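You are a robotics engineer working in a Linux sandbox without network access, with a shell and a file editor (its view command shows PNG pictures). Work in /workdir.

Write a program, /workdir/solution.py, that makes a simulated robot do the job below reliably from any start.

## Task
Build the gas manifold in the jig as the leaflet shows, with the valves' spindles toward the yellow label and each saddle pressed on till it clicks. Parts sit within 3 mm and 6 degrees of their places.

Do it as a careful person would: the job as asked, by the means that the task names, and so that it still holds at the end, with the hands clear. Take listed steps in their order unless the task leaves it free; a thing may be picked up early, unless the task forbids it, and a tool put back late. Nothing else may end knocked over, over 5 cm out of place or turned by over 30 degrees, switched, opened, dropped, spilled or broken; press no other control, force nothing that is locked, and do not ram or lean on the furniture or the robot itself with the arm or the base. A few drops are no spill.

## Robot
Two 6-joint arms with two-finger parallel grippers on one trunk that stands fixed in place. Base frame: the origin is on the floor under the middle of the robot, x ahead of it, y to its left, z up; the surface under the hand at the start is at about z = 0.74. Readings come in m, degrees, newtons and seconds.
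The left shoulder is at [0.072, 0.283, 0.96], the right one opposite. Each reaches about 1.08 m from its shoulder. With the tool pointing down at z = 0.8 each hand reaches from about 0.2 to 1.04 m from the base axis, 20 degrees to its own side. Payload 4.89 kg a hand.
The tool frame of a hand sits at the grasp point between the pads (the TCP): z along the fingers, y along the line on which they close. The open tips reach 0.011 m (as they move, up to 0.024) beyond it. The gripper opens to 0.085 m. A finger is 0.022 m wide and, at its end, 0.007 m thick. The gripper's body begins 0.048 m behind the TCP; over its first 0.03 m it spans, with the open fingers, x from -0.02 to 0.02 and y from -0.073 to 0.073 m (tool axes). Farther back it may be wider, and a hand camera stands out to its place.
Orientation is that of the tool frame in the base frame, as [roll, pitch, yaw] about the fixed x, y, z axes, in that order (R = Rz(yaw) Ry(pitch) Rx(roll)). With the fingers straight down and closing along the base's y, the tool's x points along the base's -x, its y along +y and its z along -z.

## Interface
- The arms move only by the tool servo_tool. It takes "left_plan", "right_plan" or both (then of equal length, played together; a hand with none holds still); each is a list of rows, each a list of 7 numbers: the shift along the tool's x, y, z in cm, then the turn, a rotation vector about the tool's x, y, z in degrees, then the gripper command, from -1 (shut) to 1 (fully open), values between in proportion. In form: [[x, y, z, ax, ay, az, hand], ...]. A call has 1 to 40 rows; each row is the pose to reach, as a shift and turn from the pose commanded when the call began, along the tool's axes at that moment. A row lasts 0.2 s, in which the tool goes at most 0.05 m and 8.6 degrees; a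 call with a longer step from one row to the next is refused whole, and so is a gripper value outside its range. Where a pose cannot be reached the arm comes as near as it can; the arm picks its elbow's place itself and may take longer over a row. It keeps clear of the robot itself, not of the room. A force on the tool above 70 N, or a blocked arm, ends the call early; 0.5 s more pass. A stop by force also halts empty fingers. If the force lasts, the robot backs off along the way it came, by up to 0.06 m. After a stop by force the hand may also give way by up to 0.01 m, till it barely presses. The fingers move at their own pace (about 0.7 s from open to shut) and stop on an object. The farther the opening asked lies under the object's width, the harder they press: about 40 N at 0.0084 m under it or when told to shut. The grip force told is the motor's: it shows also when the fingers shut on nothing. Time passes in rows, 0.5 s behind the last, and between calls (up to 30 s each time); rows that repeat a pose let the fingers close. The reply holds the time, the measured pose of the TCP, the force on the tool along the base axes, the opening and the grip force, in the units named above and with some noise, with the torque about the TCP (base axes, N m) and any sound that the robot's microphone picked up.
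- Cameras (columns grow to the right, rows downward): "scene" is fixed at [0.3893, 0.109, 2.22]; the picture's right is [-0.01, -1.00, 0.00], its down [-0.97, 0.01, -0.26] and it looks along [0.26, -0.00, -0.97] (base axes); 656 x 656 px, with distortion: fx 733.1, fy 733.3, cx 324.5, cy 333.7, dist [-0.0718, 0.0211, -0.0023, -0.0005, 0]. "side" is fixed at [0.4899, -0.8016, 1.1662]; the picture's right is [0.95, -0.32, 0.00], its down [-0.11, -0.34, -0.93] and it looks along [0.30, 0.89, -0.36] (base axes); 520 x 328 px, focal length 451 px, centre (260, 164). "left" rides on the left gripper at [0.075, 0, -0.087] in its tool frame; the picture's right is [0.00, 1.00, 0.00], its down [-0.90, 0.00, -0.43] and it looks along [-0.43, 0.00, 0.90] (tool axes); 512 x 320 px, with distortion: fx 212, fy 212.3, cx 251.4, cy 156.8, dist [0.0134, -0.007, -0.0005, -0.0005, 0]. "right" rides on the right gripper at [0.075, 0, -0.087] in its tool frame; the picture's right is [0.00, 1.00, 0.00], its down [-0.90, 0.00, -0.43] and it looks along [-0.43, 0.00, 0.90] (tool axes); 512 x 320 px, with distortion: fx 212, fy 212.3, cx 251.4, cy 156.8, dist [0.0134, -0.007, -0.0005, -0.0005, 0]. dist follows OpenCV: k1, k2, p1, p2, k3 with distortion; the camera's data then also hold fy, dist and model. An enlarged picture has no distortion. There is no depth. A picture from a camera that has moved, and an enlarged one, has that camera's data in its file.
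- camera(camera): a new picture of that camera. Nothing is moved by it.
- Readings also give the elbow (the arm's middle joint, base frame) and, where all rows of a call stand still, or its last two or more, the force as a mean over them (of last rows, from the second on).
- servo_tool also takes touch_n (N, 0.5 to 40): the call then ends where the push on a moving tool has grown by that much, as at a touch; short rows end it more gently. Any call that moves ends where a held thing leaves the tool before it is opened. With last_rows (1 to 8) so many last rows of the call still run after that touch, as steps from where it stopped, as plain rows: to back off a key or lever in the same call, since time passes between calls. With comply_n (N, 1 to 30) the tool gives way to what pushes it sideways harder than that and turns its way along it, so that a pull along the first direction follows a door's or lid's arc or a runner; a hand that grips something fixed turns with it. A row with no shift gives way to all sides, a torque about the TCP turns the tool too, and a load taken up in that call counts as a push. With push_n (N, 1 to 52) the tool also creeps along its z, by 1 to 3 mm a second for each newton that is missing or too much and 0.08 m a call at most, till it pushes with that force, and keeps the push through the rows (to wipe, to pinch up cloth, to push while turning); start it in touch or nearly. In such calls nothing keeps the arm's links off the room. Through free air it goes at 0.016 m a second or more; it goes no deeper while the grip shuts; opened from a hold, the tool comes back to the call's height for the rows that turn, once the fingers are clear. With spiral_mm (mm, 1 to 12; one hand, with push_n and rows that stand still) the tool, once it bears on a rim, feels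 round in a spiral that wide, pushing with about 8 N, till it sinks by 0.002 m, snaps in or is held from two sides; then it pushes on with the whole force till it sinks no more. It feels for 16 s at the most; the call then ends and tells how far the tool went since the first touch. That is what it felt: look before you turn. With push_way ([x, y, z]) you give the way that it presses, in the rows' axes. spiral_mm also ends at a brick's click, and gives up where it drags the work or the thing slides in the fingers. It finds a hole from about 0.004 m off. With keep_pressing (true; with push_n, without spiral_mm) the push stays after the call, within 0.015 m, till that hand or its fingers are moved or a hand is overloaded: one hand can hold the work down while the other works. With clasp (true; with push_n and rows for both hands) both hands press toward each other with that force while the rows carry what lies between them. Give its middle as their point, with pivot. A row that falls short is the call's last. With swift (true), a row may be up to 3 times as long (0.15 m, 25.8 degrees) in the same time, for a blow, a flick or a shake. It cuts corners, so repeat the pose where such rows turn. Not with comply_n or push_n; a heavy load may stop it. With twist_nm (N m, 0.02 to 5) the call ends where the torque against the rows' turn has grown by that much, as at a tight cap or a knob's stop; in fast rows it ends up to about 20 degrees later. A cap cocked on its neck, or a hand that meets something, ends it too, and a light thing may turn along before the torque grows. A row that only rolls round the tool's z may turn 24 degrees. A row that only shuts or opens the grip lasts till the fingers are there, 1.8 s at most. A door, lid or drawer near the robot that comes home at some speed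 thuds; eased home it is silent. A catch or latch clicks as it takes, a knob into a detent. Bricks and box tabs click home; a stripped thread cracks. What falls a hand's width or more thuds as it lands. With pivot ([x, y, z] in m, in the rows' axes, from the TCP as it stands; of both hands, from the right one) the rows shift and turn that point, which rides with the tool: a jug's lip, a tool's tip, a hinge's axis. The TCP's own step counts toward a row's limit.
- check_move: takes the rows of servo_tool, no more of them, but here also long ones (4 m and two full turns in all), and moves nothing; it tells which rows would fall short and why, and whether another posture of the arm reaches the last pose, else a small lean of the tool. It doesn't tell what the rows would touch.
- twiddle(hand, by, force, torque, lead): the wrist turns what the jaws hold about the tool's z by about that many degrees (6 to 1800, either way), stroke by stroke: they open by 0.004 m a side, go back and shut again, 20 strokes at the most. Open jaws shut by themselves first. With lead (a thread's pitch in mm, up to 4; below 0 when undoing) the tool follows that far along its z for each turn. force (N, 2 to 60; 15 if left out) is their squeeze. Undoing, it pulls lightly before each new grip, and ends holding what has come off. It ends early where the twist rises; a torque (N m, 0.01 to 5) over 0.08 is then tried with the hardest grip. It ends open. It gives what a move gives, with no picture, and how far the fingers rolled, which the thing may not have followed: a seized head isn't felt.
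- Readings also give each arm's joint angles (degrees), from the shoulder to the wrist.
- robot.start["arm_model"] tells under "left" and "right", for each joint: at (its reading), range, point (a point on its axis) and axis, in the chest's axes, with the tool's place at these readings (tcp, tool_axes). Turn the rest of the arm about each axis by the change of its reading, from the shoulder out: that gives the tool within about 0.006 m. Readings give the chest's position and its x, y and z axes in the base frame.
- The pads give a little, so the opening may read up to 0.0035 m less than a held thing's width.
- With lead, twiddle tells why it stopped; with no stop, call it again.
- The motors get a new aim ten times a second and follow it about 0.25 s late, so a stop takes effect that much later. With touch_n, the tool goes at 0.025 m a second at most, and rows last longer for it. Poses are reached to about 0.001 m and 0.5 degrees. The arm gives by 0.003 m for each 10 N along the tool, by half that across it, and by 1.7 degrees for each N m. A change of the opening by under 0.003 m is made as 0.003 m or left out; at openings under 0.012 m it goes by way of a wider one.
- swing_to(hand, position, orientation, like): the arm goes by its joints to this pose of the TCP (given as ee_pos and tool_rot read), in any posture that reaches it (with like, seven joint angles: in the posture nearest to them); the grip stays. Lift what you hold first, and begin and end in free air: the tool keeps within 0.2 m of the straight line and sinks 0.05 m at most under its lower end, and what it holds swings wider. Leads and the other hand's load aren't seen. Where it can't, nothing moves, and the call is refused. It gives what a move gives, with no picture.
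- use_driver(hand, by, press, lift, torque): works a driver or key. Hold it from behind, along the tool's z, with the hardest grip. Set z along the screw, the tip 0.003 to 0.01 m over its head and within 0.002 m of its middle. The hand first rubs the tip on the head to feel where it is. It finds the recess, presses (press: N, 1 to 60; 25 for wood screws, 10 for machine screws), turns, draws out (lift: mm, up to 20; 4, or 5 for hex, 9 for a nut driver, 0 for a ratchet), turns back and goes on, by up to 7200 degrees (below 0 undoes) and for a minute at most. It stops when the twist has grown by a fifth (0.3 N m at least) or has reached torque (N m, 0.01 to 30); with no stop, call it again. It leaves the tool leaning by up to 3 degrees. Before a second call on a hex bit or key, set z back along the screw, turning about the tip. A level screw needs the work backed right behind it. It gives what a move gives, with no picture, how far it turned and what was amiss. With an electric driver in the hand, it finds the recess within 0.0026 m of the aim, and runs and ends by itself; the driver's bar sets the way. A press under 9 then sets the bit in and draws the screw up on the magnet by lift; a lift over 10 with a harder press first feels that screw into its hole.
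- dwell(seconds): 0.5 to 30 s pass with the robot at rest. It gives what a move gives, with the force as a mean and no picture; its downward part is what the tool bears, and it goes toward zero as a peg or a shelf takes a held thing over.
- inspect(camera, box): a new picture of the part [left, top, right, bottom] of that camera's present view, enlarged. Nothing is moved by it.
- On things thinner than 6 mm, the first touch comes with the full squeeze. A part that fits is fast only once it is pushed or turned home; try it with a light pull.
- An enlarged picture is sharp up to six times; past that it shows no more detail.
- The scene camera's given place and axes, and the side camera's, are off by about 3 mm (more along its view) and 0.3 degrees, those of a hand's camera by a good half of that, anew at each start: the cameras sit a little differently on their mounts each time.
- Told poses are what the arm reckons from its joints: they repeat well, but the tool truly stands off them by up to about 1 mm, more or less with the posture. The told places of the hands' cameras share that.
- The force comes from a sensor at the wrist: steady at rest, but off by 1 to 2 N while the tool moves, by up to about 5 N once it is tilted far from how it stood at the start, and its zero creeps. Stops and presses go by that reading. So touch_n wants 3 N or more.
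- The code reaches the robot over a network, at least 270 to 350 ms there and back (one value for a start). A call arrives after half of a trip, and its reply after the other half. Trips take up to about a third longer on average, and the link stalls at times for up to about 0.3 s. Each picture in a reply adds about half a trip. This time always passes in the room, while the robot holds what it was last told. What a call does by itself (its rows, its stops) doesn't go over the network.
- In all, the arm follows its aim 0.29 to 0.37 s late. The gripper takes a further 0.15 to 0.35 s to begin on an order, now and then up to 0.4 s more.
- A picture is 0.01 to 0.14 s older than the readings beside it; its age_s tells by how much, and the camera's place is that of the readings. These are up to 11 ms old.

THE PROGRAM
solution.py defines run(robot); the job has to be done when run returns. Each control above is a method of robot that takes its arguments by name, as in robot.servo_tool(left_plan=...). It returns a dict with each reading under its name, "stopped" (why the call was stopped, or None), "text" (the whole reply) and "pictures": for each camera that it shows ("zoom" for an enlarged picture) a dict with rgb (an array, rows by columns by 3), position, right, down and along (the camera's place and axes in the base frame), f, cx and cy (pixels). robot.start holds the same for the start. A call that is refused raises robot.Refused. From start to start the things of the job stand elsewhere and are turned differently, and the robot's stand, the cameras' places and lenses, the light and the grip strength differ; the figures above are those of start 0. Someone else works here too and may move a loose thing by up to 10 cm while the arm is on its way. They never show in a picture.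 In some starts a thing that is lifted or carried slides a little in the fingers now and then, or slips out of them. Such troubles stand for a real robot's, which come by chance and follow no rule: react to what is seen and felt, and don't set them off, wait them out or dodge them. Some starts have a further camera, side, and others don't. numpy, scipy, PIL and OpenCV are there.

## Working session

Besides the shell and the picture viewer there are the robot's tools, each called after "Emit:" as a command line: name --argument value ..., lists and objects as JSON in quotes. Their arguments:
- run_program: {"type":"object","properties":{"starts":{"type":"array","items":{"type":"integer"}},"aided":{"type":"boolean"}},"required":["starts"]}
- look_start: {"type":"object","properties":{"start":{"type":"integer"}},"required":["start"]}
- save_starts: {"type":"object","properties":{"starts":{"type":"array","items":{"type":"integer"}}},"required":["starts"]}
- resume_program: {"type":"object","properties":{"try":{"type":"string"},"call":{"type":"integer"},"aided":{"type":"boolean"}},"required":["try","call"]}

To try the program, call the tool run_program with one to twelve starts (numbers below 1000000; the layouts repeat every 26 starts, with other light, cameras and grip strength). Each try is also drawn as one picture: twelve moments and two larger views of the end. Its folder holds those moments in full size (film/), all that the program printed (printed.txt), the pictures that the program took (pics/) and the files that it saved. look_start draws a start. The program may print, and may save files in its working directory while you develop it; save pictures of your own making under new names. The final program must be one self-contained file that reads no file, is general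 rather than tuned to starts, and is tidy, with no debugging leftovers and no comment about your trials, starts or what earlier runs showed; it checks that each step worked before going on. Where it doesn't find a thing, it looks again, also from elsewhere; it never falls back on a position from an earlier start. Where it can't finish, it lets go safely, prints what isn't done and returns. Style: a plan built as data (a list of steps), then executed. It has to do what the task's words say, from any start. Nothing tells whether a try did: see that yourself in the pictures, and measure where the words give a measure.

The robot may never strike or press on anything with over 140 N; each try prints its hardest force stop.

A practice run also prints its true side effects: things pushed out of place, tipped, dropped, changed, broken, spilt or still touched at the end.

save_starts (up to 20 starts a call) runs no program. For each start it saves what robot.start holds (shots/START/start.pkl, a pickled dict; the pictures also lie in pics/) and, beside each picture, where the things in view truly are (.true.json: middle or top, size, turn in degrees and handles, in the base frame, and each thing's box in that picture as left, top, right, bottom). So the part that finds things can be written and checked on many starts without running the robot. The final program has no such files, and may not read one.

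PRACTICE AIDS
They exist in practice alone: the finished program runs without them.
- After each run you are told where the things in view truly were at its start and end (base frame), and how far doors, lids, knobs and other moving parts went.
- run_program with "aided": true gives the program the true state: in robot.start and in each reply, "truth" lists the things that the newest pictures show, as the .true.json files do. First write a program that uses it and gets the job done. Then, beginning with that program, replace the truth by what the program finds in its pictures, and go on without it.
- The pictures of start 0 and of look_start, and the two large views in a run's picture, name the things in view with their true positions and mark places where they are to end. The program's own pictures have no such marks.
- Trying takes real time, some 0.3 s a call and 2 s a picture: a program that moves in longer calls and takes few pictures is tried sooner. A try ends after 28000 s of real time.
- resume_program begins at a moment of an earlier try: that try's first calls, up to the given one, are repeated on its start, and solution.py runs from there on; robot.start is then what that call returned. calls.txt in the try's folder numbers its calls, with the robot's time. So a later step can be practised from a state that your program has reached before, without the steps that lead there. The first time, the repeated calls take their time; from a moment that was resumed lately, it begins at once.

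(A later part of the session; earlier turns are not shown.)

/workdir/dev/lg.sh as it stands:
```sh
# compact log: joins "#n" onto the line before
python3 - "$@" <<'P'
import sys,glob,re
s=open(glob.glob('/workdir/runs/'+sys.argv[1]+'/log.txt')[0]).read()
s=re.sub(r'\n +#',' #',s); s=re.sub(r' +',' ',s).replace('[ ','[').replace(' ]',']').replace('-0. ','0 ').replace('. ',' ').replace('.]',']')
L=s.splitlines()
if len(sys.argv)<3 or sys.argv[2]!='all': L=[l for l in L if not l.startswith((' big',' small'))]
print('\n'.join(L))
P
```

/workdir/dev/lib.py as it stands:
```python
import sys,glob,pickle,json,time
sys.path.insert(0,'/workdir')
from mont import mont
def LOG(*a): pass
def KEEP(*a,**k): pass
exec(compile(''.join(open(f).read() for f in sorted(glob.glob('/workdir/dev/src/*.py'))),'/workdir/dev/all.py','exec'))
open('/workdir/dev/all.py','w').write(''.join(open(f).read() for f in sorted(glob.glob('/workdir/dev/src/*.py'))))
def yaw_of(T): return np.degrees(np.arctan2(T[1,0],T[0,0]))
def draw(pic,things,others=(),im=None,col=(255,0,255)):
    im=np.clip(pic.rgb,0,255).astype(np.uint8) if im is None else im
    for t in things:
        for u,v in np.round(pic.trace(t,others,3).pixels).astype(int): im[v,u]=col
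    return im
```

Emit:
run_program --starts '[3,4,6,8]'

```text
start 3: the program ran to its end; ended at 683 s after 302 calls; force stops 0; side effects: none; picture: runs/017_start3/film.png
truly, at the start (base frame, m): short manifold pipe middle [0.728, 0.078, 0.769], turned -88.0 degrees; clip-on valve middle [0.73, 0.453, 0.758], turned -77.0 degrees; valve seal middle [0.953, -0.035, 0.762], turned -120.0 degrees; clip-on valve middle [0.921, 0.337, 0.758], turned 138.0 degrees; valve seal middle [0.932, -0.071, 0.762], turned -120.0 degrees; clip-on valve middle [1.004, 0.388, 0.758], turned -177.0 degrees; valve seal middle [0.911, -0.108, 0.762], turned -120.0 degrees; clip-on valve middle [0.913, 0.435, 0.758], turned -123.0 degrees; valve seal middle [0.89, -0.144, 0.762], turned -120.0 degrees; spring saddle middle [0.797, -0.148, 0.748], turned 13.0 degrees; spring saddle middle [0.667, -0.035, 0.748], turned -93.0 degrees; spring saddle middle [0.655, 0.19, 0.748], turned -142.0 degrees; spring saddle middle [0.875, -0.239, 0.748], turned -112.0 degrees
truly, at the end (base frame, m): short manifold pipe middle [0.831, 0.153, 0.813], turned -90.0 degrees; clip-on valve middle [0.819, 0.312, 0.774], turned -90.0 degrees; valve seal middle [0.83, 0.313, 0.784], turned 4.0 degrees; clip-on valve middle [0.819, 0.162, 0.774], turned -90.0 degrees; valve seal middle [0.83, 0.237, 0.784], turned 16.0 degrees; clip-on valve middle [0.82, 0.087, 0.774], turned -90.0 degrees; valve seal middle [0.83, 0.087, 0.784], turned -3.0 degrees; clip-on valve middle [0.819, 0.237, 0.774], turned -90.0 degrees; valve seal middle [0.831, 0.162, 0.784], turned -144.0 degrees; spring saddle middle [0.831, 0.087, 0.791], turned -90.0 degrees; spring saddle middle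 [0.83, 0.237, 0.791], turned -90.0 degrees; spring saddle middle [0.83, 0.312, 0.791], turned -90.0 degrees; spring saddle middle [0.83, 0.162, 0.791], turned -90.0 degrees
saddle 1 over its valve: stopped in row 7 (left hand): the h

start 4: the program ran to its end; ended at 706 s after 312 calls; force stops 0; side effects: none; picture: runs/017_start4/film.png
truly, at the start (base frame, m): short manifold pipe middle [0.72, 0.021, 0.769], turned 109.0 degrees; clip-on valve middle [0.843, 0.375, 0.758], turned 176.0 degrees; valve seal middle [0.93, -0.197, 0.762], turned -70.0 degrees; clip-on valve middle [0.933, 0.44, 0.758], turned -169.0 degrees; valve seal middle [0.944, -0.237, 0.762], turned -70.0 degrees; clip-on valve middle [0.787, 0.368, 0.758], turned 173.0 degrees; valve seal middle [0.959, -0.276, 0.762], turned -70.0 degrees; clip-on valve middle [0.959, 0.253, 0.758], turned 24.0 degrees; valve seal middle [0.973, -0.315, 0.762], turned -70.0 degrees; spring saddle middle [0.763, -0.395, 0.748], turned 25.0 degrees; spring saddle middle [0.816, -0.237, 0.748], turned 119.0 degrees; spring saddle middle [0.948, 0.073, 0.748], turned 22.0 degrees; spring saddle middle [1.081, -0.383, 0.748], turned 102.0 degrees
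truly, at the end (base frame, m): short manifold pipe middle [0.83, 0.055, 0.813], turned -90.0 degrees; clip-on valve middle [0.82, 0.212, 0.774], turned -90.0 degrees; clip-on valve middle [0.82, 0.137, 0.774], turned -90.0 degrees; valve seal middle [0.831, -0.013, 0.784], turned -159.0 degrees; clip-on valve middle [0.82, 0.062, 0.774], turned -90.0 degrees; valve seal middle [0.83, 0.061, 0.784], turned -144.0 degrees; clip-on valve middle [0.819, -0.012, 0.774], turned -90.0 degrees; valve seal middle [0.831, 0.137, 0.784], turned -144.0 degrees; spring saddle middle [0.831, 0.212, 0.791], turned -90.0 degrees; spring saddle middle [0.831, 0.137, 0.791], turned -90.0 degrees; spring saddle middle [0.83, -0.012, 0.791], turned 90.0 degrees; spring saddle middle [0.831, 0.062, 0.791], turned -90.0 degrees

start 6: the program ran to its end; ended at 788 s after 326 calls; force stops 0; side effects: none; picture: runs/017_start6/film.png
truly, at the start (base frame, m): short manifold pipe middle [0.699, 0.194, 0.769], turned 93.0 degrees; clip-on valve middle [0.872, 0.266, 0.758], turned 175.0 degrees; valve seal middle [0.865, -0.289, 0.762], turned -51.0 degrees; clip-on valve middle [0.936, 0.104, 0.758], turned 33.0 degrees; valve seal middle [0.891, -0.322, 0.762], turned -51.0 degrees; clip-on valve middle [0.94, 0.41, 0.758], turned 171.0 degrees; valve seal middle [0.918, -0.355, 0.762], turned -51.0 degrees; clip-on valve middle [0.703, 0.472, 0.758], turned 142.0 degrees; valve seal middle [0.944, -0.387, 0.762], turned -51.0 degrees; spring saddle middle [0.947, -0.071, 0.748], turned 139.0 degrees; spring saddle middle [1.091, -0.285, 0.748], turned -141.0 degrees; spring saddle middle [0.678, -0.165, 0.748], turned 154.0 degrees; spring saddle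 middle [0.662, -0.222, 0.748], turned -161.0 degrees
truly, at the end (base frame, m): short manifold pipe middle [0.83, -0.045, 0.813], turned -90.0 degrees; clip-on valve middle [0.82, -0.038, 0.774], turned -90.0 degrees; valve seal middle [0.831, -0.038, 0.784], turned -156.0 degrees; clip-on valve middle [0.82, -0.113, 0.774], turned -90.0 degrees; valve seal middle [0.83, 0.037, 0.784], turned -145.0 degrees; clip-on valve middle [0.819, 0.037, 0.774], turned -91.0 degrees; valve seal middle [0.831, -0.113, 0.784], turned 150.0 degrees; clip-on valve middle [0.819, 0.112, 0.774], turned -89.0 degrees; valve seal middle [0.83, 0.112, 0.784], turned 126.0 degrees; spring saddle middle [0.83, 0.112, 0.791], turned -90.0 degrees; spring saddle middle [0.831, -0.113, 0.791], turned 90.0 degrees; spring saddle middle [0.831, -0.038, 0.791], turned 90.0 degrees; spring saddle middle [0.83, 0.037, 0.791], turned 90.0 degrees

start 8: the program ran to its end; ended at 851 s after 355 calls; force stops 0; side effects: none; picture: runs/017_start8/film.png
truly, at the start (base frame, m): short manifold pipe middle [0.709, 0.128, 0.769], turned 80.0 degrees; clip-on valve middle [0.731, 0.512, 0.758], turned 58.0 degrees; valve seal middle [0.78, -0.249, 0.762], turned -54.0 degrees; clip-on valve middle [0.943, 0.311, 0.758], turned 127.0 degrees; valve seal middle [0.805, -0.283, 0.762], turned -54.0 degrees; clip-on valve middle [0.985, 0.418, 0.758], turned 78.0 degrees; valve seal middle [0.829, -0.318, 0.762], turned -54.0 degrees; clip-on valve middle [1.003, 0.531, 0.758], turned -109.0 degrees; valve seal middle [0.854, -0.352, 0.762], turned -54.0 degrees; spring saddle middle [1.052, -0.223, 0.748], turned 125.0 degrees; spring saddle middle [0.674, -0.224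, 0.748], turned -121.0 degrees; spring saddle middle [1.064, -0.169, 0.748], turned -16.0 degrees; spring saddle middle [0.795, -0.177, 0.748], turned -50.0 degrees; seal board middle [0.817, -0.301, 0.751], turned -54.0 degrees
truly, at the end (base frame, m): short manifold pipe middle [0.83, 0.054, 0.813], turned -90.0 degrees; clip-on valve middle [0.819, 0.212, 0.774], turned -90.0 degrees; valve seal middle [0.83, 0.212, 0.784], turned -115.0 degrees; clip-on valve middle [0.819, -0.013, 0.774], turned -90.0 degrees; valve seal middle [0.83, 0.062, 0.784], turned 168.0 degrees; clip-on valve middle [0.82, 0.137, 0.774], turned -90.0 degrees; valve seal middle [0.831, 0.137, 0.784], turned 97.0 degrees; clip-on valve middle [0.819, 0.062, 0.774], turned -90.0 degrees; valve seal middle [0.83, -0.013, 0.784], turned 96.0 degrees; spring saddle middle [0.83, -0.013, 0.791], turned 90.0 degrees; spring saddle middle [0.83, 0.212, 0.791], turned -90.0 degrees; spring saddle middle [0.83, 0.062, 0.791], turned 90.0 degrees; spring saddle middle [0.831, 0.137, 0.791], turned 90.0 degrees
valve 2 in its nest: stopped in row 2 (left hand): the held 
pipe on the valves: stopped in row 2 (left hand): the held t
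```

```bash
cd /workdir; sh dev/lg.sh 017_start3 | tail -70; for s in 4 6 8; do grep -c snap runs/017_start$s/log.txt; done
```

```text
 hand 0.91 [0.4 -0.2 0.3] [-0.1 -2.9 -0] 15.7 #31
 look valve 0.87 [0 0.4 0.1] [0.2 -0.3 0.1] #32
 lowered False [0 0.1 -1.6] [1.3, 0.3, 0.4]
 look seal 0.9 [0.1 -0.3 0.1] [-1.7 0.8 0.2] #33
LEG t 292.8 pipe on the valves L [724 123] w 16.24 c 0.1 tilt [0 0] 
 look pipe 0.97 [2.4 -0.6 0.2] [0 0 -0] #34
 shut 16.7 28.6 [0.3 -0.1 -0.8]
 hand 0.95 [-0.6 -0.7 1.7] [0 0.9 0.6] 16.7 #35
 look jig 0.82 [1.4 0 0] [0 0 0] #36
 lowered True [-0.4 0.5 8.2] [-0.3, 0.7, -0.9]
 hand 0.93 [-0.5 -0.2 1.5] [0 1 0.2] 16.7 #37
 look jig 0.85 [-0.9 -0.2 0] [0 0 -0] #38
 lowered True [0.3 -0.7 0.2] [0.4, -0.2, -1.1]
 look pipe 0.98 [0.2 -1 -0.1] [-0.6 0.3 0.2] #39
LEG t 343.8 saddle 1 over its valve L [813 -143] w 25.6 c 5.2 tilt [-45 45] 
 look saddle 0.97 [-2.1 0.5 0.1] [-0.1 0 -0.4] #40
 shut 25.2 25.4 [-0.3 -0.9 0.4]
 !! ['heard: thud'] stopped in row 7 (left hand): the held thing left the tool; the commanded pose is now the measured one
 aside False 16.0 [813 -75 899]
TROUBLE saddle 1 over its valve: stopped in row 7 (left hand): the held thing left the tool; the commanded pose is now the measured one
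LEG t 373.3 saddle 1 over its valve L [645 176] w 25.6 c 5.2 tilt [-45 45] 
 look saddle 0.94 [-0.3 1.9 0.2] [0 -0.1 -1.1] #42
 shut 25.6 25.6 [0 0.3 0.5]
 hand 0.87 [0 0.3 -0.2] [0.3 -0.1 0.3] 25.6 #43
 look jig 0.84 [-0.7 1.1 0.1] [0 0 0.1] #44
 lowered True [0.1 0.3 -0.3] [-1.0, -1.6, 0.8]
 look saddle 0.95 [0.3 0.2 0.2] [0.4 -0.1 -0.1] #45
 lowered True [0.2 -0.1 1.6] [0.3, 0.2, 2.0]
 !! ['heard: snap'] stopped in row 15 (left hand): the force on the tool changed by as much as was asked; the commanded pose now l
 press 22 0.20000000000000018
LEG t 430.9 saddle 2 over its valve L [670 -51] w 25.6 c 5.2 tilt [-45 45] 
 look saddle 0.92 [-0.7 0.2 -0] [0 0 0] #46
 shut 25.6 25.5 [0.1 -0.3 0.7]
 hand 0.88 [-0.6 0.4 -0.7] [0.2 -0.3 -0.3] 25.6 #47
 look jig 0.9 [-0.2 0.2 0] [0 0 -0] #48
 lowered False [-0.6 -0.6 -0.7] [-0.9, -1.4, 2.9]
 look saddle 0.93 [-0.3 -0.6 0.2] [0.5 0 -0.4] #49
 lowered True [0.8 0.1 1.4] [-0.4, 0.2, 1.1]
 !! ['heard: snap'] stopped in row 16 (left hand): the force on the tool changed by as much as was asked; the commanded pose now l
 press 22 0.40000000000000036
LEG t 474.6 saddle 3 over its valve R [869 -258] w 25.6 c 11.3 tilt [0 0] [775 -150]
 look saddle 0.91 [-2.6 0 0] [0 -0.1 -0.7] #50
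 shut 25.9 28.7 [0.4 0.1 0.4]
 hand 0.84 [-3 0.1 -0.6] [-0.1 0.6 0.2] 25.6 #51
 lowered True [-0.4 0.3 0.3] [0.0, -0.2, 0.6]
LEG t 524.9 saddle 3 over its valve L [775 -150] w 25.6 c 5.2 tilt [-45 45] 
 look saddle 0.95 [0.4 -0.3 0.1] [-0.1 0 0.2] #52
 shut 25.2 25.1 [-0.4 0.5 -1]
 hand 0.92 [0.6 0.3 1] [-0.6 0.1 0.1] 25.2 #53
 look jig 0.82 [-0.3 0.1 0] [0 0 0.1] #54
 lowered False [-0.7 -0.6 -0.1] [-1.1, 0.0, 2.9]
 look saddle 0.9 [-0.5 -1 0.3] [0.5 -0.2 -0.5] #55
 lowered True [-0.2 -0.2 1.4] [-0.2, 0.7, 2.1]
 !! ['heard: snap'] stopped in row 16 (left hand): the force on the tool changed by as much as was asked; the commanded pose now l
 press 22 0.09999999999999964
LEG t 582.2 saddle 4 over its valve R [907 -224] w 16.0 c 14.1 tilt [47 -45] [760 -150]
 look saddle 0.98 [0.4 0.3 -0] [0 0.1 -0.8] #56
 shut 16.0 29.5 [0 0.1 -0.7]
 hand 0.97 [-0.1 -0.3 0.6] [-0.4 -0.3 0.5] 16.0 #57
 lowered True [0.2 -0.2 0.1] [2.8, 0.5, 1.4]
LEG t 622.3 saddle 4 over its valve L [760 -150] w 25.6 c 1.8 tilt [15 15] 
 look saddle 0.99 [0.3 -0.1 0] [0 0 0.5] #58
 shut 25.6 26.0 [0.2 0.1 -0.1]
 hand 0.84 [-0.6 0.1 0] [-0.5 0.1 0.1] 25.6 #59
 look jig 0.81 [0.1 -0.8 -0.2] [0 0 -0.1] #60
 lowered False [-0.1 0.1 -0.2] [0.0, 0.4, 3.6]
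 look saddle 0.92 [0.3 -0.1 0.3] [-0.2 0 0.2] #61
 lowered True [0.1 -0.2 1.7] [-0.3, 1.3, 1.8]
 !! ['heard: snap'] stopped in row 16 (left hand): the force on the tool changed by as much as was asked; the commanded pose now l
 press 22 0.5
4
4
4
```

View /workdir/runs/017_start8/film.png

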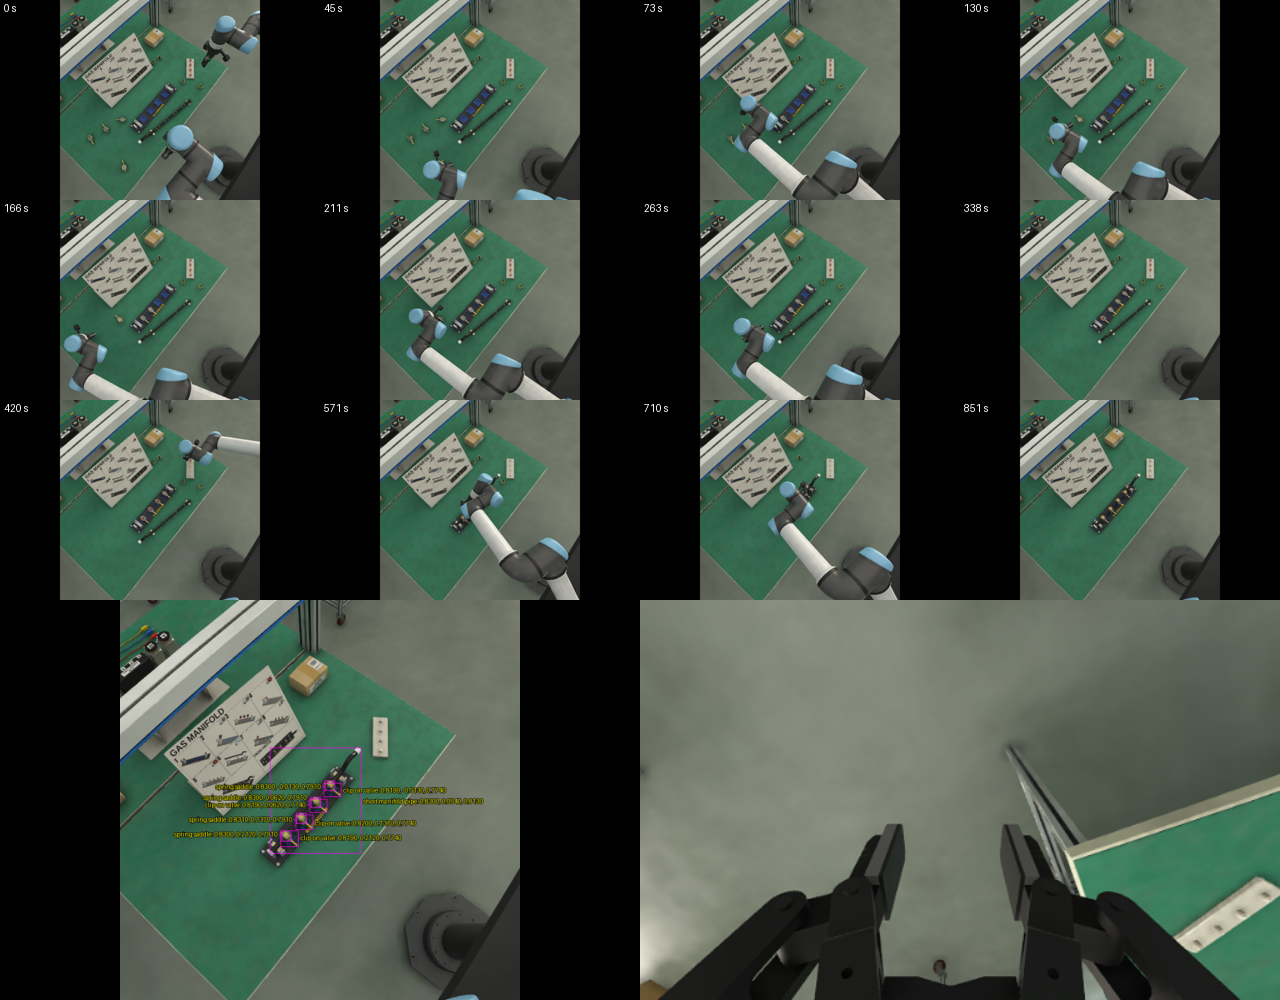

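Emit:
run_program --starts '[9,10,11,12,26,27,28,31]'

```text
start 9: the program ran to its end; ended at 763 s after 307 calls; force stops 0; side effects: none; picture: runs/018_start9/film.png
truly, at the start (base frame, m): short manifold pipe middle [0.711, -0.002, 0.769], turned -98.0 degrees; clip-on valve middle [0.764, 0.343, 0.758], turned 156.0 degrees; valve seal middle [0.856, -0.259, 0.762], turned -98.0 degrees; clip-on valve middle [0.817, 0.489, 0.758], turned 124.0 degrees; valve seal middle [0.851, -0.301, 0.762], turned -98.0 degrees; clip-on valve middle [0.677, 0.289, 0.758], turned 97.0 degrees; valve seal middle [0.845, -0.342, 0.762], turned -98.0 degrees; clip-on valve middle [0.888, 0.291, 0.758], turned -20.0 degrees; valve seal middle [0.84, -0.384, 0.762], turned -98.0 degrees; spring saddle middle [0.653, -0.326, 0.748], turned -22.0 degrees; spring saddle middle [0.911, -0.2, 0.748], turned 106.0 degrees; spring saddle middle [0.919, -0.253, 0.748], turned 169.0 degrees; spring saddle middle [0.894, -0.109, 0.748], turned -169.0 degrees; seal board middle [0.848, -0.322, 0.751], turned -98.0 degrees
truly, at the end (base frame, m): short manifold pipe middle [0.83, -0.045, 0.813], turned -90.0 degrees; clip-on valve middle [0.819, 0.037, 0.774], turned -90.0 degrees; valve seal middle [0.831, -0.113, 0.784], turned 125.0 degrees; clip-on valve middle [0.819, -0.113, 0.774], turned -90.0 degrees; valve seal middle [0.83, 0.037, 0.784], turned 135.0 degrees; clip-on valve middle [0.819, -0.038, 0.774], turned -91.0 degrees; valve seal middle [0.83, 0.112, 0.784], turned -38.0 degrees; clip-on valve middle [0.82, 0.113, 0.774], turned -90.0 degrees; valve seal middle [0.83, -0.038, 0.784], turned 83.0 degrees; spring saddle middle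 [0.831, 0.113, 0.791], turned -90.0 degrees; spring saddle middle [0.83, -0.038, 0.791], turned 90.0 degrees; spring saddle middle [0.83, -0.113, 0.791], turned 90.0 degrees; spring saddle middle [0.83, 0.037, 0.791], turned 89.0 degrees

start 10: the program ran to its end; ended at 731 s after 330 calls; force stops 0; side effects: none; picture: runs/018_start10/film.png
truly, at the start (base frame, m): short manifold pipe middle [0.681, -0.136, 0.769], turned 78.0 degrees; clip-on valve middle [0.922, 0.538, 0.758], turned -9.0 degrees; valve seal middle [0.93, -0.24, 0.762], turned -118.0 degrees; clip-on valve middle [0.82, 0.368, 0.758], turned 143.0 degrees; valve seal middle [0.91, -0.277, 0.762], turned -118.0 degrees; clip-on valve middle [0.971, 0.257, 0.758], turned 105.0 degrees; valve seal middle [0.891, -0.313, 0.762], turned -118.0 degrees; clip-on valve middle [0.744, 0.197, 0.758], turned 109.0 degrees; valve seal middle [0.871, -0.35, 0.762], turned -118.0 degrees; spring saddle middle [0.923, -0.088, 0.748], turned 9.0 degrees; spring saddle middle [0.818, -0.16, 0.748], turned -98.0 degrees; spring saddle middle [0.798, -0.266, 0.748], turned 152.0 degrees; spring saddle middle [0.946, -0.021, 0.748], turned -133.0 degrees; seal board middle [0.9, -0.295, 0.751], turned -118.0 degrees
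truly, at the end (base frame, m): short manifold pipe middle [0.83, 0.055, 0.813], turned -90.0 degrees; clip-on valve middle [0.82, 0.062, 0.774], turned -90.0 degrees; valve seal middle [0.83, 0.062, 0.784], turned 35.0 degrees; clip-on valve middle [0.82, 0.137, 0.774], turned -90.0 degrees; valve seal middle [0.83, 0.212, 0.784], turned 18.0 degrees; clip-on valve middle [0.819, -0.012, 0.774], turned -90.0 degrees; valve seal middle [0.831, 0.137, 0.784], turned 65.0 degrees; clip-on valve middle [0.819, 0.213, 0.774], turned -90.0 degrees; valve seal middle [0.831, -0.012, 0.784], turned -98.0 degrees; spring saddle middle [0.831, 0.062, 0.791], turned 90.0 degrees; spring saddle middle [0.818, -0.16, 0.748], turned -98.0 degrees; spring saddle middle [0.83, 0.213, 0.791], turned 90.0 degrees; spring saddle middle [0.831, 0.137, 0.791], turned 90.0 degrees
saddle 4 over its valve: no grip can take the part there
saddle 4 over its valve: no grip can take the part there
saddle 4 over its valve: no grip can take the part there
saddle 4 over its valve: no grip can take the part there
saddle 4 over its valve: no grip can take the part there
saddle 4 over its valve: no grip can take the part there
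saddle 4 over its valve: no grip can take the part there
saddle 4 over its valve: no grip can take the part there
Stopped: no grip can take the part there. Not done: saddle 4 over its valve, saddle 4 pressed till it clicks.

start 11: the program ran to its end; ended at 720 s after 323 calls; force stops 0; side effects: none; picture: runs/018_start11/film.png
truly, at the start (base frame, m): short manifold pipe middle [0.732, 0.078, 0.769], turned 89.0 degrees; clip-on valve middle [1.014, 0.292, 0.758], turned 13.0 degrees; valve seal middle [0.904, -0.255, 0.762], turned -92.0 degrees; clip-on valve middle [1.025, 0.49, 0.758], turned 125.0 degrees; valve seal middle [0.903, -0.297, 0.762], turned -92.0 degrees; clip-on valve middle [0.9, 0.368, 0.758], turned 99.0 degrees; valve seal middle [0.902, -0.339, 0.762], turned -92.0 degrees; clip-on valve middle [0.815, 0.091, 0.758], turned 43.0 degrees; valve seal middle [0.901, -0.381, 0.762], turned -92.0 degrees; spring saddle middle [0.702, -0.418, 0.748], turned -151.0 degrees; spring saddle middle [0.976, -0.413, 0.748], turned 64.0 degrees; spring saddle middle [0.969, -0.03, 0.748], turned -86.0 degrees; spring saddle middle [0.815, -0.314, 0.748], turned -90.0 degrees
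truly, at the end (base frame, m): short manifold pipe middle [0.879, 0.004, 0.813], turned -90.0 degrees; clip-on valve middle [0.869, 0.012, 0.774], turned -90.0 degrees; valve seal middle [0.881, 0.012, 0.784], turned -67.0 degrees; clip-on valve middle [0.869, -0.063, 0.774], turned -90.0 degrees; valve seal middle [0.88, -0.063, 0.784], turned 67.0 degrees; clip-on valve middle [0.869, 0.088, 0.774], turned -90.0 degrees; valve seal middle [0.88, 0.088, 0.784], turned 41.0 degrees; clip-on valve middle [0.869, 0.162, 0.774], turned -90.0 degrees; valve seal middle [0.88, 0.162, 0.784], turned 74.0 degrees; spring saddle middle [0.88, 0.088, 0.791], turned -90.0 degrees; spring saddle middle [0.88, 0.162, 0.791], turned -90.0 degrees; spring saddle middle [0.969, -0.03, 0.748], turned -86.0 degrees; spring saddle middle [0.88, 0.012, 0.793], turned -90.0 degrees
seal 1 on its spigot: the fingers didn't shut on the seal as
seal 3 on its spigot: the seal isn't where it was
saddle 3 pressed till it clicks: neither hand can get to the
saddle 3 pressed till it clicks: neither hand can get to the
saddle 3 pressed till it clicks: neither hand can get to the
saddle 3 pressed till it clicks: neither hand can get to the
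saddle 3 pressed till it clicks: neither hand can get to the
saddle 3 pressed till it clicks: neither hand can get to the
saddle 3 pressed till it clicks: neither hand can get to the
saddle 3 pressed till it clicks: neither hand can get to the
Stopped: neither hand can get to the place. Not done: saddle 3 pressed till it clicks, saddle 4 over its valve, saddle 4 pressed till it clicks.

start 12: the program ran to its end; ended at 681 s after 300 calls; force stops 0; side effects: none; picture: runs/018_start12/film.png
truly, at the start (base frame, m): short manifold pipe middle [0.742, 0.061, 0.769], turned -90.0 degrees; clip-on valve middle [0.984, 0.389, 0.758], turned -167.0 degrees; valve seal middle [0.934, -0.184, 0.762], turned -65.0 degrees; clip-on valve middle [0.657, 0.164, 0.758], turned -18.0 degrees; valve seal middle [0.952, -0.222, 0.762], turned -65.0 degrees; clip-on valve middle [0.947, 0.146, 0.758], turned -13.0 degrees; valve seal middle [0.969, -0.261, 0.762], turned -65.0 degrees; clip-on valve middle [0.747, 0.409, 0.758], turned -20.0 degrees; valve seal middle [0.987, -0.299, 0.762], turned -65.0 degrees; spring saddle middle [0.841, -0.216, 0.748], turned 38.0 degrees; spring saddle middle [1.057, -0.338, 0.748], turned 152.0 degrees; spring saddle middle [0.906, 0.058, 0.748], turned -55.0 degrees; spring saddle middle [0.676, -0.123, 0.748], turned 41.0 degrees
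truly, at the end (base frame, m): short manifold pipe middle [0.83, 0.055, 0.813], turned -90.0 degrees; clip-on valve middle [0.819, 0.063, 0.774], turned -90.0 degrees; valve seal middle [0.831, 0.212, 0.784], turned 39.0 degrees; clip-on valve middle [0.82, 0.137, 0.774], turned -90.0 degrees; clip-on valve middle [0.82, -0.013, 0.774], turned -90.0 degrees; valve seal middle [0.83, -0.013, 0.784], turned 100.0 degrees; clip-on valve middle [0.819, 0.212, 0.774], turned -90.0 degrees; valve seal middle [0.831, 0.137, 0.784], turned -18.0 degrees; spring saddle middle [0.83, 0.212, 0.791], turned -91.0 degrees; spring saddle middle [0.83, 0.063, 0.791], turned -90.0 degrees; spring saddle middle [0.831, -0.013, 0.791], turned 90.0 degrees; spring saddle middle [0.831, 0.137, 0.791], turned 90.0 degrees
seal 2 on its spigot: stopped in row 2 (right hand): the hel

start 26: the program ran to its end; ended at 872 s after 370 calls; force stops 0; side effects: none; picture: runs/018_start26/film.png
truly, at the start (base frame, m): short manifold pipe middle [0.698, 0.062, 0.769], turned 78.0 degrees; clip-on valve middle [1.06, 0.408, 0.758], turned -36.0 degrees; valve seal middle [0.943, -0.229, 0.762], turned -100.0 degrees; clip-on valve middle [0.727, 0.382, 0.758], turned 63.0 degrees; valve seal middle [0.936, -0.271, 0.762], turned -100.0 degrees; clip-on valve middle [0.891, 0.565, 0.758], turned -138.0 degrees; valve seal middle [0.928, -0.312, 0.762], turned -100.0 degrees; clip-on valve middle [0.897, 0.378, 0.758], turned 7.0 degrees; valve seal middle [0.921, -0.353, 0.762], turned -100.0 degrees; spring saddle middle [0.682, -0.208, 0.748], turned 107.0 degrees; spring saddle middle [0.951, 0.029, 0.748], turned 62.0 degrees; spring saddle middle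 [0.92, -0.029, 0.748], turned 4.0 degrees; spring saddle middle [0.935, -0.126, 0.748], turned 115.0 degrees
truly, at the end (base frame, m): short manifold pipe middle [0.831, 0.054, 0.813], turned -90.0 degrees; clip-on valve middle [0.82, -0.013, 0.774], turned -90.0 degrees; valve seal middle [0.831, 0.062, 0.784], turned 25.0 degrees; clip-on valve middle [0.819, 0.138, 0.774], turned -90.0 degrees; valve seal middle [0.83, 0.138, 0.784], turned 36.0 degrees; clip-on valve middle [0.819, 0.212, 0.774], turned -90.0 degrees; valve seal middle [0.831, -0.013, 0.784], turned 19.0 degrees; clip-on valve middle [0.82, 0.062, 0.774], turned -90.0 degrees; valve seal middle [0.83, 0.212, 0.784], turned 53.0 degrees; spring saddle middle [0.83, 0.212, 0.791], turned -90.0 degrees; spring saddle middle [0.83, 0.138, 0.791], turned -90.0 degrees; spring saddle middle [0.831, -0.013, 0.791], turned 90.0 degrees; spring saddle middle [0.831, 0.062, 0.791], turned -90.0 degrees
pipe on the valves: the left arm fell short by 13 mm and 4 d

start 27: the program ran to its end; ended at 735 s after 313 calls; force stops 0; side effects: none; picture: runs/018_start27/film.png
truly, at the start (base frame, m): short manifold pipe middle [0.722, -0.045, 0.769], turned -90.0 degrees; clip-on valve middle [1.039, 0.305, 0.758], turned 139.0 degrees; valve seal middle [0.922, -0.249, 0.762], turned -84.0 degrees; clip-on valve middle [0.943, 0.233, 0.758], turned -178.0 degrees; valve seal middle [0.927, -0.29, 0.762], turned -84.0 degrees; clip-on valve middle [0.757, 0.409, 0.758], turned -48.0 degrees; valve seal middle [0.931, -0.332, 0.762], turned -84.0 degrees; clip-on valve middle [0.922, 0.099, 0.758], turned -24.0 degrees; valve seal middle [0.935, -0.374, 0.762], turned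 -84.0 degrees; spring saddle middle [0.806, -0.309, 0.748], turned -170.0 degrees; spring saddle middle [1.029, -0.295, 0.748], turned -91.0 degrees; spring saddle middle [0.745, -0.445, 0.748], turned 80.0 degrees; spring saddle middle [0.776, -0.372, 0.748], turned -138.0 degrees; seal board middle [0.929, -0.311, 0.751], turned -84.0 degrees
truly, at the end (base frame, m): short manifold pipe middle [0.83, -0.046, 0.813], turned -90.0 degrees; clip-on valve middle [0.819, -0.112, 0.774], turned -90.0 degrees; clip-on valve middle [0.82, 0.037, 0.774], turned -90.0 degrees; valve seal middle [0.83, -0.038, 0.784], turned -40.0 degrees; clip-on valve middle [0.82, 0.112, 0.774], turned -90.0 degrees; valve seal middle [0.831, 0.037, 0.784], turned 167.0 degrees; clip-on valve middle [0.82, -0.038, 0.774], turned -90.0 degrees; valve seal middle [0.831, 0.112, 0.784], turned -38.0 degrees; spring saddle middle [0.831, -0.038, 0.791], turned -91.0 degrees; spring saddle middle [0.831, 0.037, 0.791], turned -90.0 degrees; spring saddle middle [0.831, 0.112, 0.791], turned -90.0 degrees; spring saddle middle [0.83, -0.112, 0.791], turned 90.0 degrees

start 28: the program ran to its end; ended at 655 s after 290 calls; force stops 0; side effects: none; picture: runs/018_start28/film.png
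truly, at the start (base frame, m): short manifold pipe middle [0.689, 0.205, 0.769], turned 97.0 degrees; clip-on valve middle [0.72, 0.542, 0.758], turned -35.0 degrees; valve seal middle [0.932, -0.227, 0.762], turned -72.0 degrees; clip-on valve middle [0.958, 0.327, 0.758], turned -35.0 degrees; valve seal middle [0.946, -0.267, 0.762], turned -72.0 degrees; clip-on valve middle [0.808, 0.449, 0.758], turned 70.0 degrees; valve seal middle [0.959, -0.307, 0.762], turned -72.0 degrees; clip-on valve middle [0.95, 0.221, 0.758], turned 143.0 degrees; valve seal middle [0.972, -0.347, 0.762], turned -72.0 degrees; spring saddle middle [0.822, -0.269, 0.748], turned 119.0 degrees; spring saddle middle [0.747, -0.095, 0.748], turned -47.0 degrees; spring saddle middle [0.736, -0.152, 0.748], turned 101.0 degrees; spring saddle middle [1.0, -0.042, 0.748], turned 17.0 degrees
truly, at the end (base frame, m): short manifold pipe middle [0.83, 0.054, 0.813], turned -90.0 degrees; clip-on valve middle [0.819, 0.212, 0.774], turned -89.0 degrees; valve seal middle [0.831, 0.212, 0.784], turned -102.0 degrees; clip-on valve middle [0.82, -0.012, 0.774], turned -90.0 degrees; valve seal middle [0.83, 0.063, 0.784], turned 60.0 degrees; clip-on valve middle [0.819, 0.138, 0.774], turned -90.0 degrees; valve seal middle [0.831, 0.138, 0.784], turned 28.0 degrees; clip-on valve middle [0.819, 0.063, 0.774], turned -90.0 degrees; valve seal middle [0.831, -0.012, 0.784], turned 64.0 degrees; spring saddle middle [0.83, 0.138, 0.791], turned -90.0 degrees; spring saddle middle [0.83, 0.212, 0.791], turned -90.0 degrees; spring saddle middle [0.83, 0.063, 0.791], turned -90.0 degrees; spring saddle middle [0.831, -0.012, 0.791], turned 90.0 degrees
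valve 1 in its nest: the valve isn't where it was

start 31: the program ran to its end; ended at 783 s after 317 calls; force stops 0; side effects: none; picture: runs/018_start31/film.png
truly, at the start (base frame, m): short manifold pipe middle [0.694, -0.14, 0.769], turned 93.0 degrees; clip-on valve middle [0.699, 0.196, 0.758], turned -128.0 degrees; valve seal middle [0.918, -0.156, 0.762], turned -86.0 degrees; clip-on valve middle [0.841, 0.324, 0.758], turned -100.0 degrees; valve seal middle [0.921, -0.198, 0.762], turned -86.0 degrees; clip-on valve middle [0.867, 0.416, 0.758], turned 45.0 degrees; valve seal middle [0.924, -0.24, 0.762], turned -86.0 degrees; clip-on valve middle [1.041, 0.293, 0.758], turned 147.0 degrees; valve seal middle [0.926, -0.281, 0.762], turned -86.0 degrees; spring saddle middle [0.894, -0.348, 0.748], turned -41.0 degrees; spring saddle middle [1.053, -0.392, 0.748], turned -155.0 degrees; spring saddle middle [0.768, -0.112, 0.748], turned -26.0 degrees; spring saddle middle [0.825, -0.275, 0.748], turned -68.0 degrees
truly, at the end (base frame, m): short manifold pipe middle [0.83, 0.005, 0.813], turned -90.0 degrees; clip-on valve middle [0.82, 0.088, 0.774], turned -90.0 degrees; clip-on valve middle [0.82, 0.012, 0.774], turned -90.0 degrees; valve seal middle [0.83, 0.012, 0.784], turned 74.0 degrees; clip-on valve middle [0.819, 0.162, 0.774], turned -90.0 degrees; valve seal middle [0.831, 0.087, 0.784], turned -162.0 degrees; clip-on valve middle [0.82, -0.062, 0.774], turned -90.0 degrees; valve seal middle [0.831, -0.063, 0.784], turned 112.0 degrees; spring saddle middle [0.831, 0.088, 0.791], turned -90.0 degrees; spring saddle middle [0.831, 0.012, 0.791], turned -90.0 degrees; spring saddle middle [0.83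, 0.162, 0.791], turned -90.0 degrees; spring saddle middle [0.831, -0.062, 0.791], turned 90.0 degrees
valve 1 in its nest: the valve isn't where it was
valve 4 in its nest: stopped in row 13 (left hand): the held
```

```bash
cd /workdir; sh dev/lg.sh 018_start11 | tail -50 | cut -c1-170; echo; sh dev/lg.sh 018_start26 | grep -A14 "pipe on the valves" | head -40 | cut -c1-170
```

```text
 look valve 0.94 [0.9 -0.7 0.2] [-0.1 -0.2 0.1] #45
 lowered False [-0.1 -0.6 -1.3] [0.0, 0.9, -0.6]
 look seal 0.89 [0.3 -0.2 0.1] [-1.6 -0.7 -0.2] #46
LEG t 482.6 pipe on the valves R [730 30] w 16.24 c 0.1 tilt [15 15] 
 look pipe 0.99 [1.4 2 -0.6] [0 0 -0.3] #47
 shut 16.8 35.9 [-0.1 0.6 -0]
 hand 0.97 [-0.1 0.1 -0] [0 -0.4 0] 16.8 #48
 look jig 0.95 [0.2 -0.7 0.1] [0 0 -0] #49
 lowered True [-0.3 -0.1 0.9] [0.2, 0.3, -0.2]
 look pipe 0.98 [-0.1 -0.4 0.9] [-0.2 -0.3 -0.1] #50
LEG t 517.6 saddle 1 over its valve R [981 -396] w 25.6 c 5.5 tilt [-45 45] 
 look saddle 0.98 [-1.7 -2.7 -0.1] [0 0.1 -0.3] #51
 shut 25.3 31.7 [0.4 -0.5 -0.3]
 hand 0.88 [-2 0.3 0.8] [-0.4 3 -0.2] 25.3 #52
 look jig 0.92 [0.2 0 -0.1] [0 0 -0.1] #53
 lowered True [0.1 -0.1 1.4] [0.5, 1.0, 0.4]
 look saddle 0.95 [0.1 0.1 0.4] [0.2 -0.3 0.3] #54
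 lowered True [0.7 0.5 1.8] [-0.3, 0.1, 0.9]
 !! ['heard: snap'] stopped in row 16 (left hand): the force on the tool changed by as much as was asked; the commanded pose now l
 press 22 0.2999999999999998
LEG t 579.5 saddle 2 over its valve R [690 -430] w 25.6 c 5.4 tilt [60 -30] 
 look saddle 0.96 [0.4 2.1 0] [0.1 0 -0.3] #55
 shut 25.5 32.3 [-0.2 -0.3 -0.6]
 hand 0.9 [0.5 0.5 0.9] [-0.2 -0.1 0.4] 25.5 #56
 look jig 0.81 [-0.6 0.3 0.2] [0 0 0.3] #57
 lowered False [0.2 0 -0.1] [-0.1, 1.3, 2.3]
 look saddle 0.96 [0.4 0.2 0.4] [0.1 0.4 0.2] #58
 lowered True [0.1 0 1.3] [-0.1, -0.1, 0.9]
 !! ['heard: snap'] None
 press 22 1.2000000000000002
LEG t 644.9 saddle 3 over its valve R [818 -329] w 25.6 c 10.6 tilt [-30 60] [780 -250]
 look saddle 0.98 [1.1 -0.1 0.1] [0 -0.1 -0.2] #59
 shut 25.5 32.1 [-0.3 -0.2 0.2]
 hand 0.88 [-0.1 0 0.2] [-0.5 -0.2 0.1] 25.5 #60
 lowered True [0.8 -0.3 -0.7] [0.9, 0.8, -0.7]
LEG t 681.8 saddle 3 over its valve R [780 -250] w 25.6 c 1.9 tilt [15 15] 
 look saddle 0.93 [1.2 -0.4 0.1] [0 -0.3 -0] #61
 shut 25.5 32.3 [-0.2 -0.2 0.5]
 hand 0.88 [0.2 0.3 -0.4] [0.2 0.1 -0.3] 25.5 #62
 look jig 0.78 [0.9 -0.5 -0.1] [0 0 -0.2] #63
 lowered True [0.5 0.2 0.5] [0.1, 0.0, 0.9]
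 look saddle 0.95 [0.6 0.3 0.3] [-0.2 -0.3 -0.2] #64
TROUBLE saddle 3 pressed till it clicks: neither hand can get to the place
TROUBLE saddle 3 pressed till it clicks: neither hand can get to the place
TROUBLE saddle 3 pressed till it clicks: neither hand can get to the place
TROUBLE saddle 3 pressed till it clicks: neither hand can get to the place
TROUBLE saddle 3 pressed till it clicks: neither hand can get to the place
TROUBLE saddle 3 pressed till it clicks: neither hand can get to the place
TROUBLE saddle 3 pressed till it clicks: neither hand can get to the place
TROUBLE saddle 3 pressed till it clicks: neither hand can get to the place

LEG t 328.3 pipe on the valves L [688 19] w 16.24 c 0.1 tilt [0 0] 
 look pipe 0.96 [0.4 -1.2 -1.9] [-0.2 0.1 0.1] #34
 shut 16.7 30.3 [0.3 0.3 -0.1]
 hand 0.95 [-0.9 -0.1 0.5] [0 8.9 0.2] 16.4 #35
 look jig 0.82 [0.7 0.4 0.2] [0 0 -0] #36
 lowered True [-0.8 -0.6 7.6] [-1.4, -0.4, -0.8]
 hand 0.92 [-3.2 -0.1 3] [0 7.4 0.3] 16.4 #37
 look jig 0.82 [0 0.2 0.1] [0 0 0] #38
 lowered True [-0.3 -1 5.4] [-1.1, -2.7, -0.5]
 look pipe 0.81 [-3.1 11.8 -0.2] [0.5 -0.4 0.2] #39
 look pipe 0.81 [-3 11.6 -0.2] [0.5 -0.1 0.2] #40
LEG t 379.9 pipe on the valves L [828 112] w 16.24 c 0.5 tilt [15 15] 
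 look pipe 0.74 [-1 -2.7 0.2] [0 0 0.1] #41
 shut 16.7 32.0 [-0.1 0.1 -0.6]
 hand 0.95 [-19.5 -0.2 -11.1] [0 -11.3 0.1] 16.7 #42
 look jig 0.8 [-1.5 0.2 0.1] [0 0 0.1] #43
 lowered True [0.1 -0.2 33.9] [-2.1, -0.6, -0.7]
 hand 0.8 [0.2 -0.3 -1.1] [0 -19 0] 16.7 #44
 look jig 0.85 [-0.1 0.4 0.2] [0 0 -0] #45
 aside True 16.7 [829 43 853]
 lowered False [0.4 0.8 -1.2] [-1.2, 0.8, 0.9]
TROUBLE pipe on the valves: the left arm fell short by 13 mm and 4 degrees
LEG t 437.0 pipe on the valves L [688 86] w 16.24 c 0.1 tilt [0 0] 
 look pipe 0.96 [1.4 -1.3 -1.8] [-0.2 0 -0.2] #47
 shut 16.7 30.6 [0.1 -0.6 -0.7]
 hand 0.94 [-0.6 0 0.1] [0 0.2 0.1] 16.7 #48
 look jig 0.88 [1.3 -1.2 0] [0 0 -0.1] #49
 lowered False [0.2 0.1 -0.2] [-1.6, -0.2, 0.4]
 look pipe 0.97 [0.8 0.1 -1] [-0.4 -0.3 0] #50
LEG t 481.6 saddle 1 over its valve R [675 -195] w 25.6 c 5.2 tilt [-45 45] 
 look saddle 0.96 [-0.4 0.7 0.2] [-0.1 0 -0.9] #51
 shut 25.2 29.3 [-0.3 -0.8 -0.3]
 hand 0.94 [0.2 0.1 0.2] [0.6 0.4 0] 25.2 #52
 look jig 0.85 [-2.3 0.8 -0.1] [0 0 -0] #53
 lowered False [0.2 -0.3 0.4] [-1.5, 1.9, 2.9]
 look saddle 0.93 [0 -0.2 0.2] [0.3 -0.1 0.2] #54
 lowered True [0.5 -0.3 0.9] [-1.6, 0.2, 1.5]
```

```bash
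cd /workdir; sh dev/lg.sh 018_start10 | grep -E "LEG|TROUB" | cut -c1-150; ls runs/018_start10 | tail -12
```

```text
LEG t 11.8 valve 1 in its nest L [735 194] w 26.0 c 1.7 tilt [0 -0] 
LEG t 63.0 valve 2 in its nest L [814 360] w 26.0 c 1.7 tilt [0 -0] 
LEG t 97.2 valve 3 in its nest L [925 550] w 26.0 c 1.7 tilt [0 -0] 
LEG t 125.6 valve 4 in its nest L [959 253] w 26.0 c 2.6 tilt [0 -0] 
LEG t 158.7 seal 1 on its spigot R [907 -277] w 15.6 c 2.5 tilt [30 30] 
LEG t 203.8 seal 2 on its spigot R [891 -313] w 15.6 c 2.5 tilt [30 30] 
LEG t 240.9 seal 3 on its spigot R [931 -239] w 15.6 c 2.5 tilt [30 30] 
LEG t 279.3 seal 4 on its spigot R [870 -350] w 15.6 c 2.5 tilt [30 30] 
LEG t 315.9 pipe on the valves L [673 -178] w 16.24 c 0.1 tilt [0 0] 
LEG t 360.0 saddle 1 over its valve R [783 -262] w 25.6 c 11.5 tilt [-30 60] [710 -160]
LEG t 401.6 saddle 1 over its valve L [710 -160] w 25.6 c 1.8 tilt [15 15] 
LEG t 453.8 saddle 2 over its valve R [941 -33] w 25.6 c 12.0 tilt [30 30] [700 85]
LEG t 505.3 saddle 2 over its valve L [700 85] w 25.6 c 5.2 tilt [-45 45] 
LEG t 558.0 saddle 3 over its valve R [937 -82] w 25.6 c 13.6 tilt [0 0] [715 -140]
LEG t 609.7 saddle 3 over its valve L [715 -140] w 25.6 c 5.2 tilt [-45 45] 
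TROUBLE saddle 4 over its valve: no grip can take the part there
TROUBLE saddle 4 over its valve: no grip can take the part there
TROUBLE saddle 4 over its valve: no grip can take the part there
TROUBLE saddle 4 over its valve: no grip can take the part there
TROUBLE saddle 4 over its valve: no grip can take the part there
TROUBLE saddle 4 over its valve: no grip can take the part there
TROUBLE saddle 4 over its valve: no grip can take the part there
TROUBLE saddle 4 over its valve: no grip can take the part there
k055.pkl
k056.pkl
k057.pkl
k058.pkl
k059.pkl
k060.pkl
k061.pkl
k062.pkl
log.txt
pics
printed.txt
solution.py
```

```bash
cd /workdir; python3 dev/kv.py 018_start26 a 3 520 35 37 39 40 41 42 44 48 50
```

```text
(no output)
```

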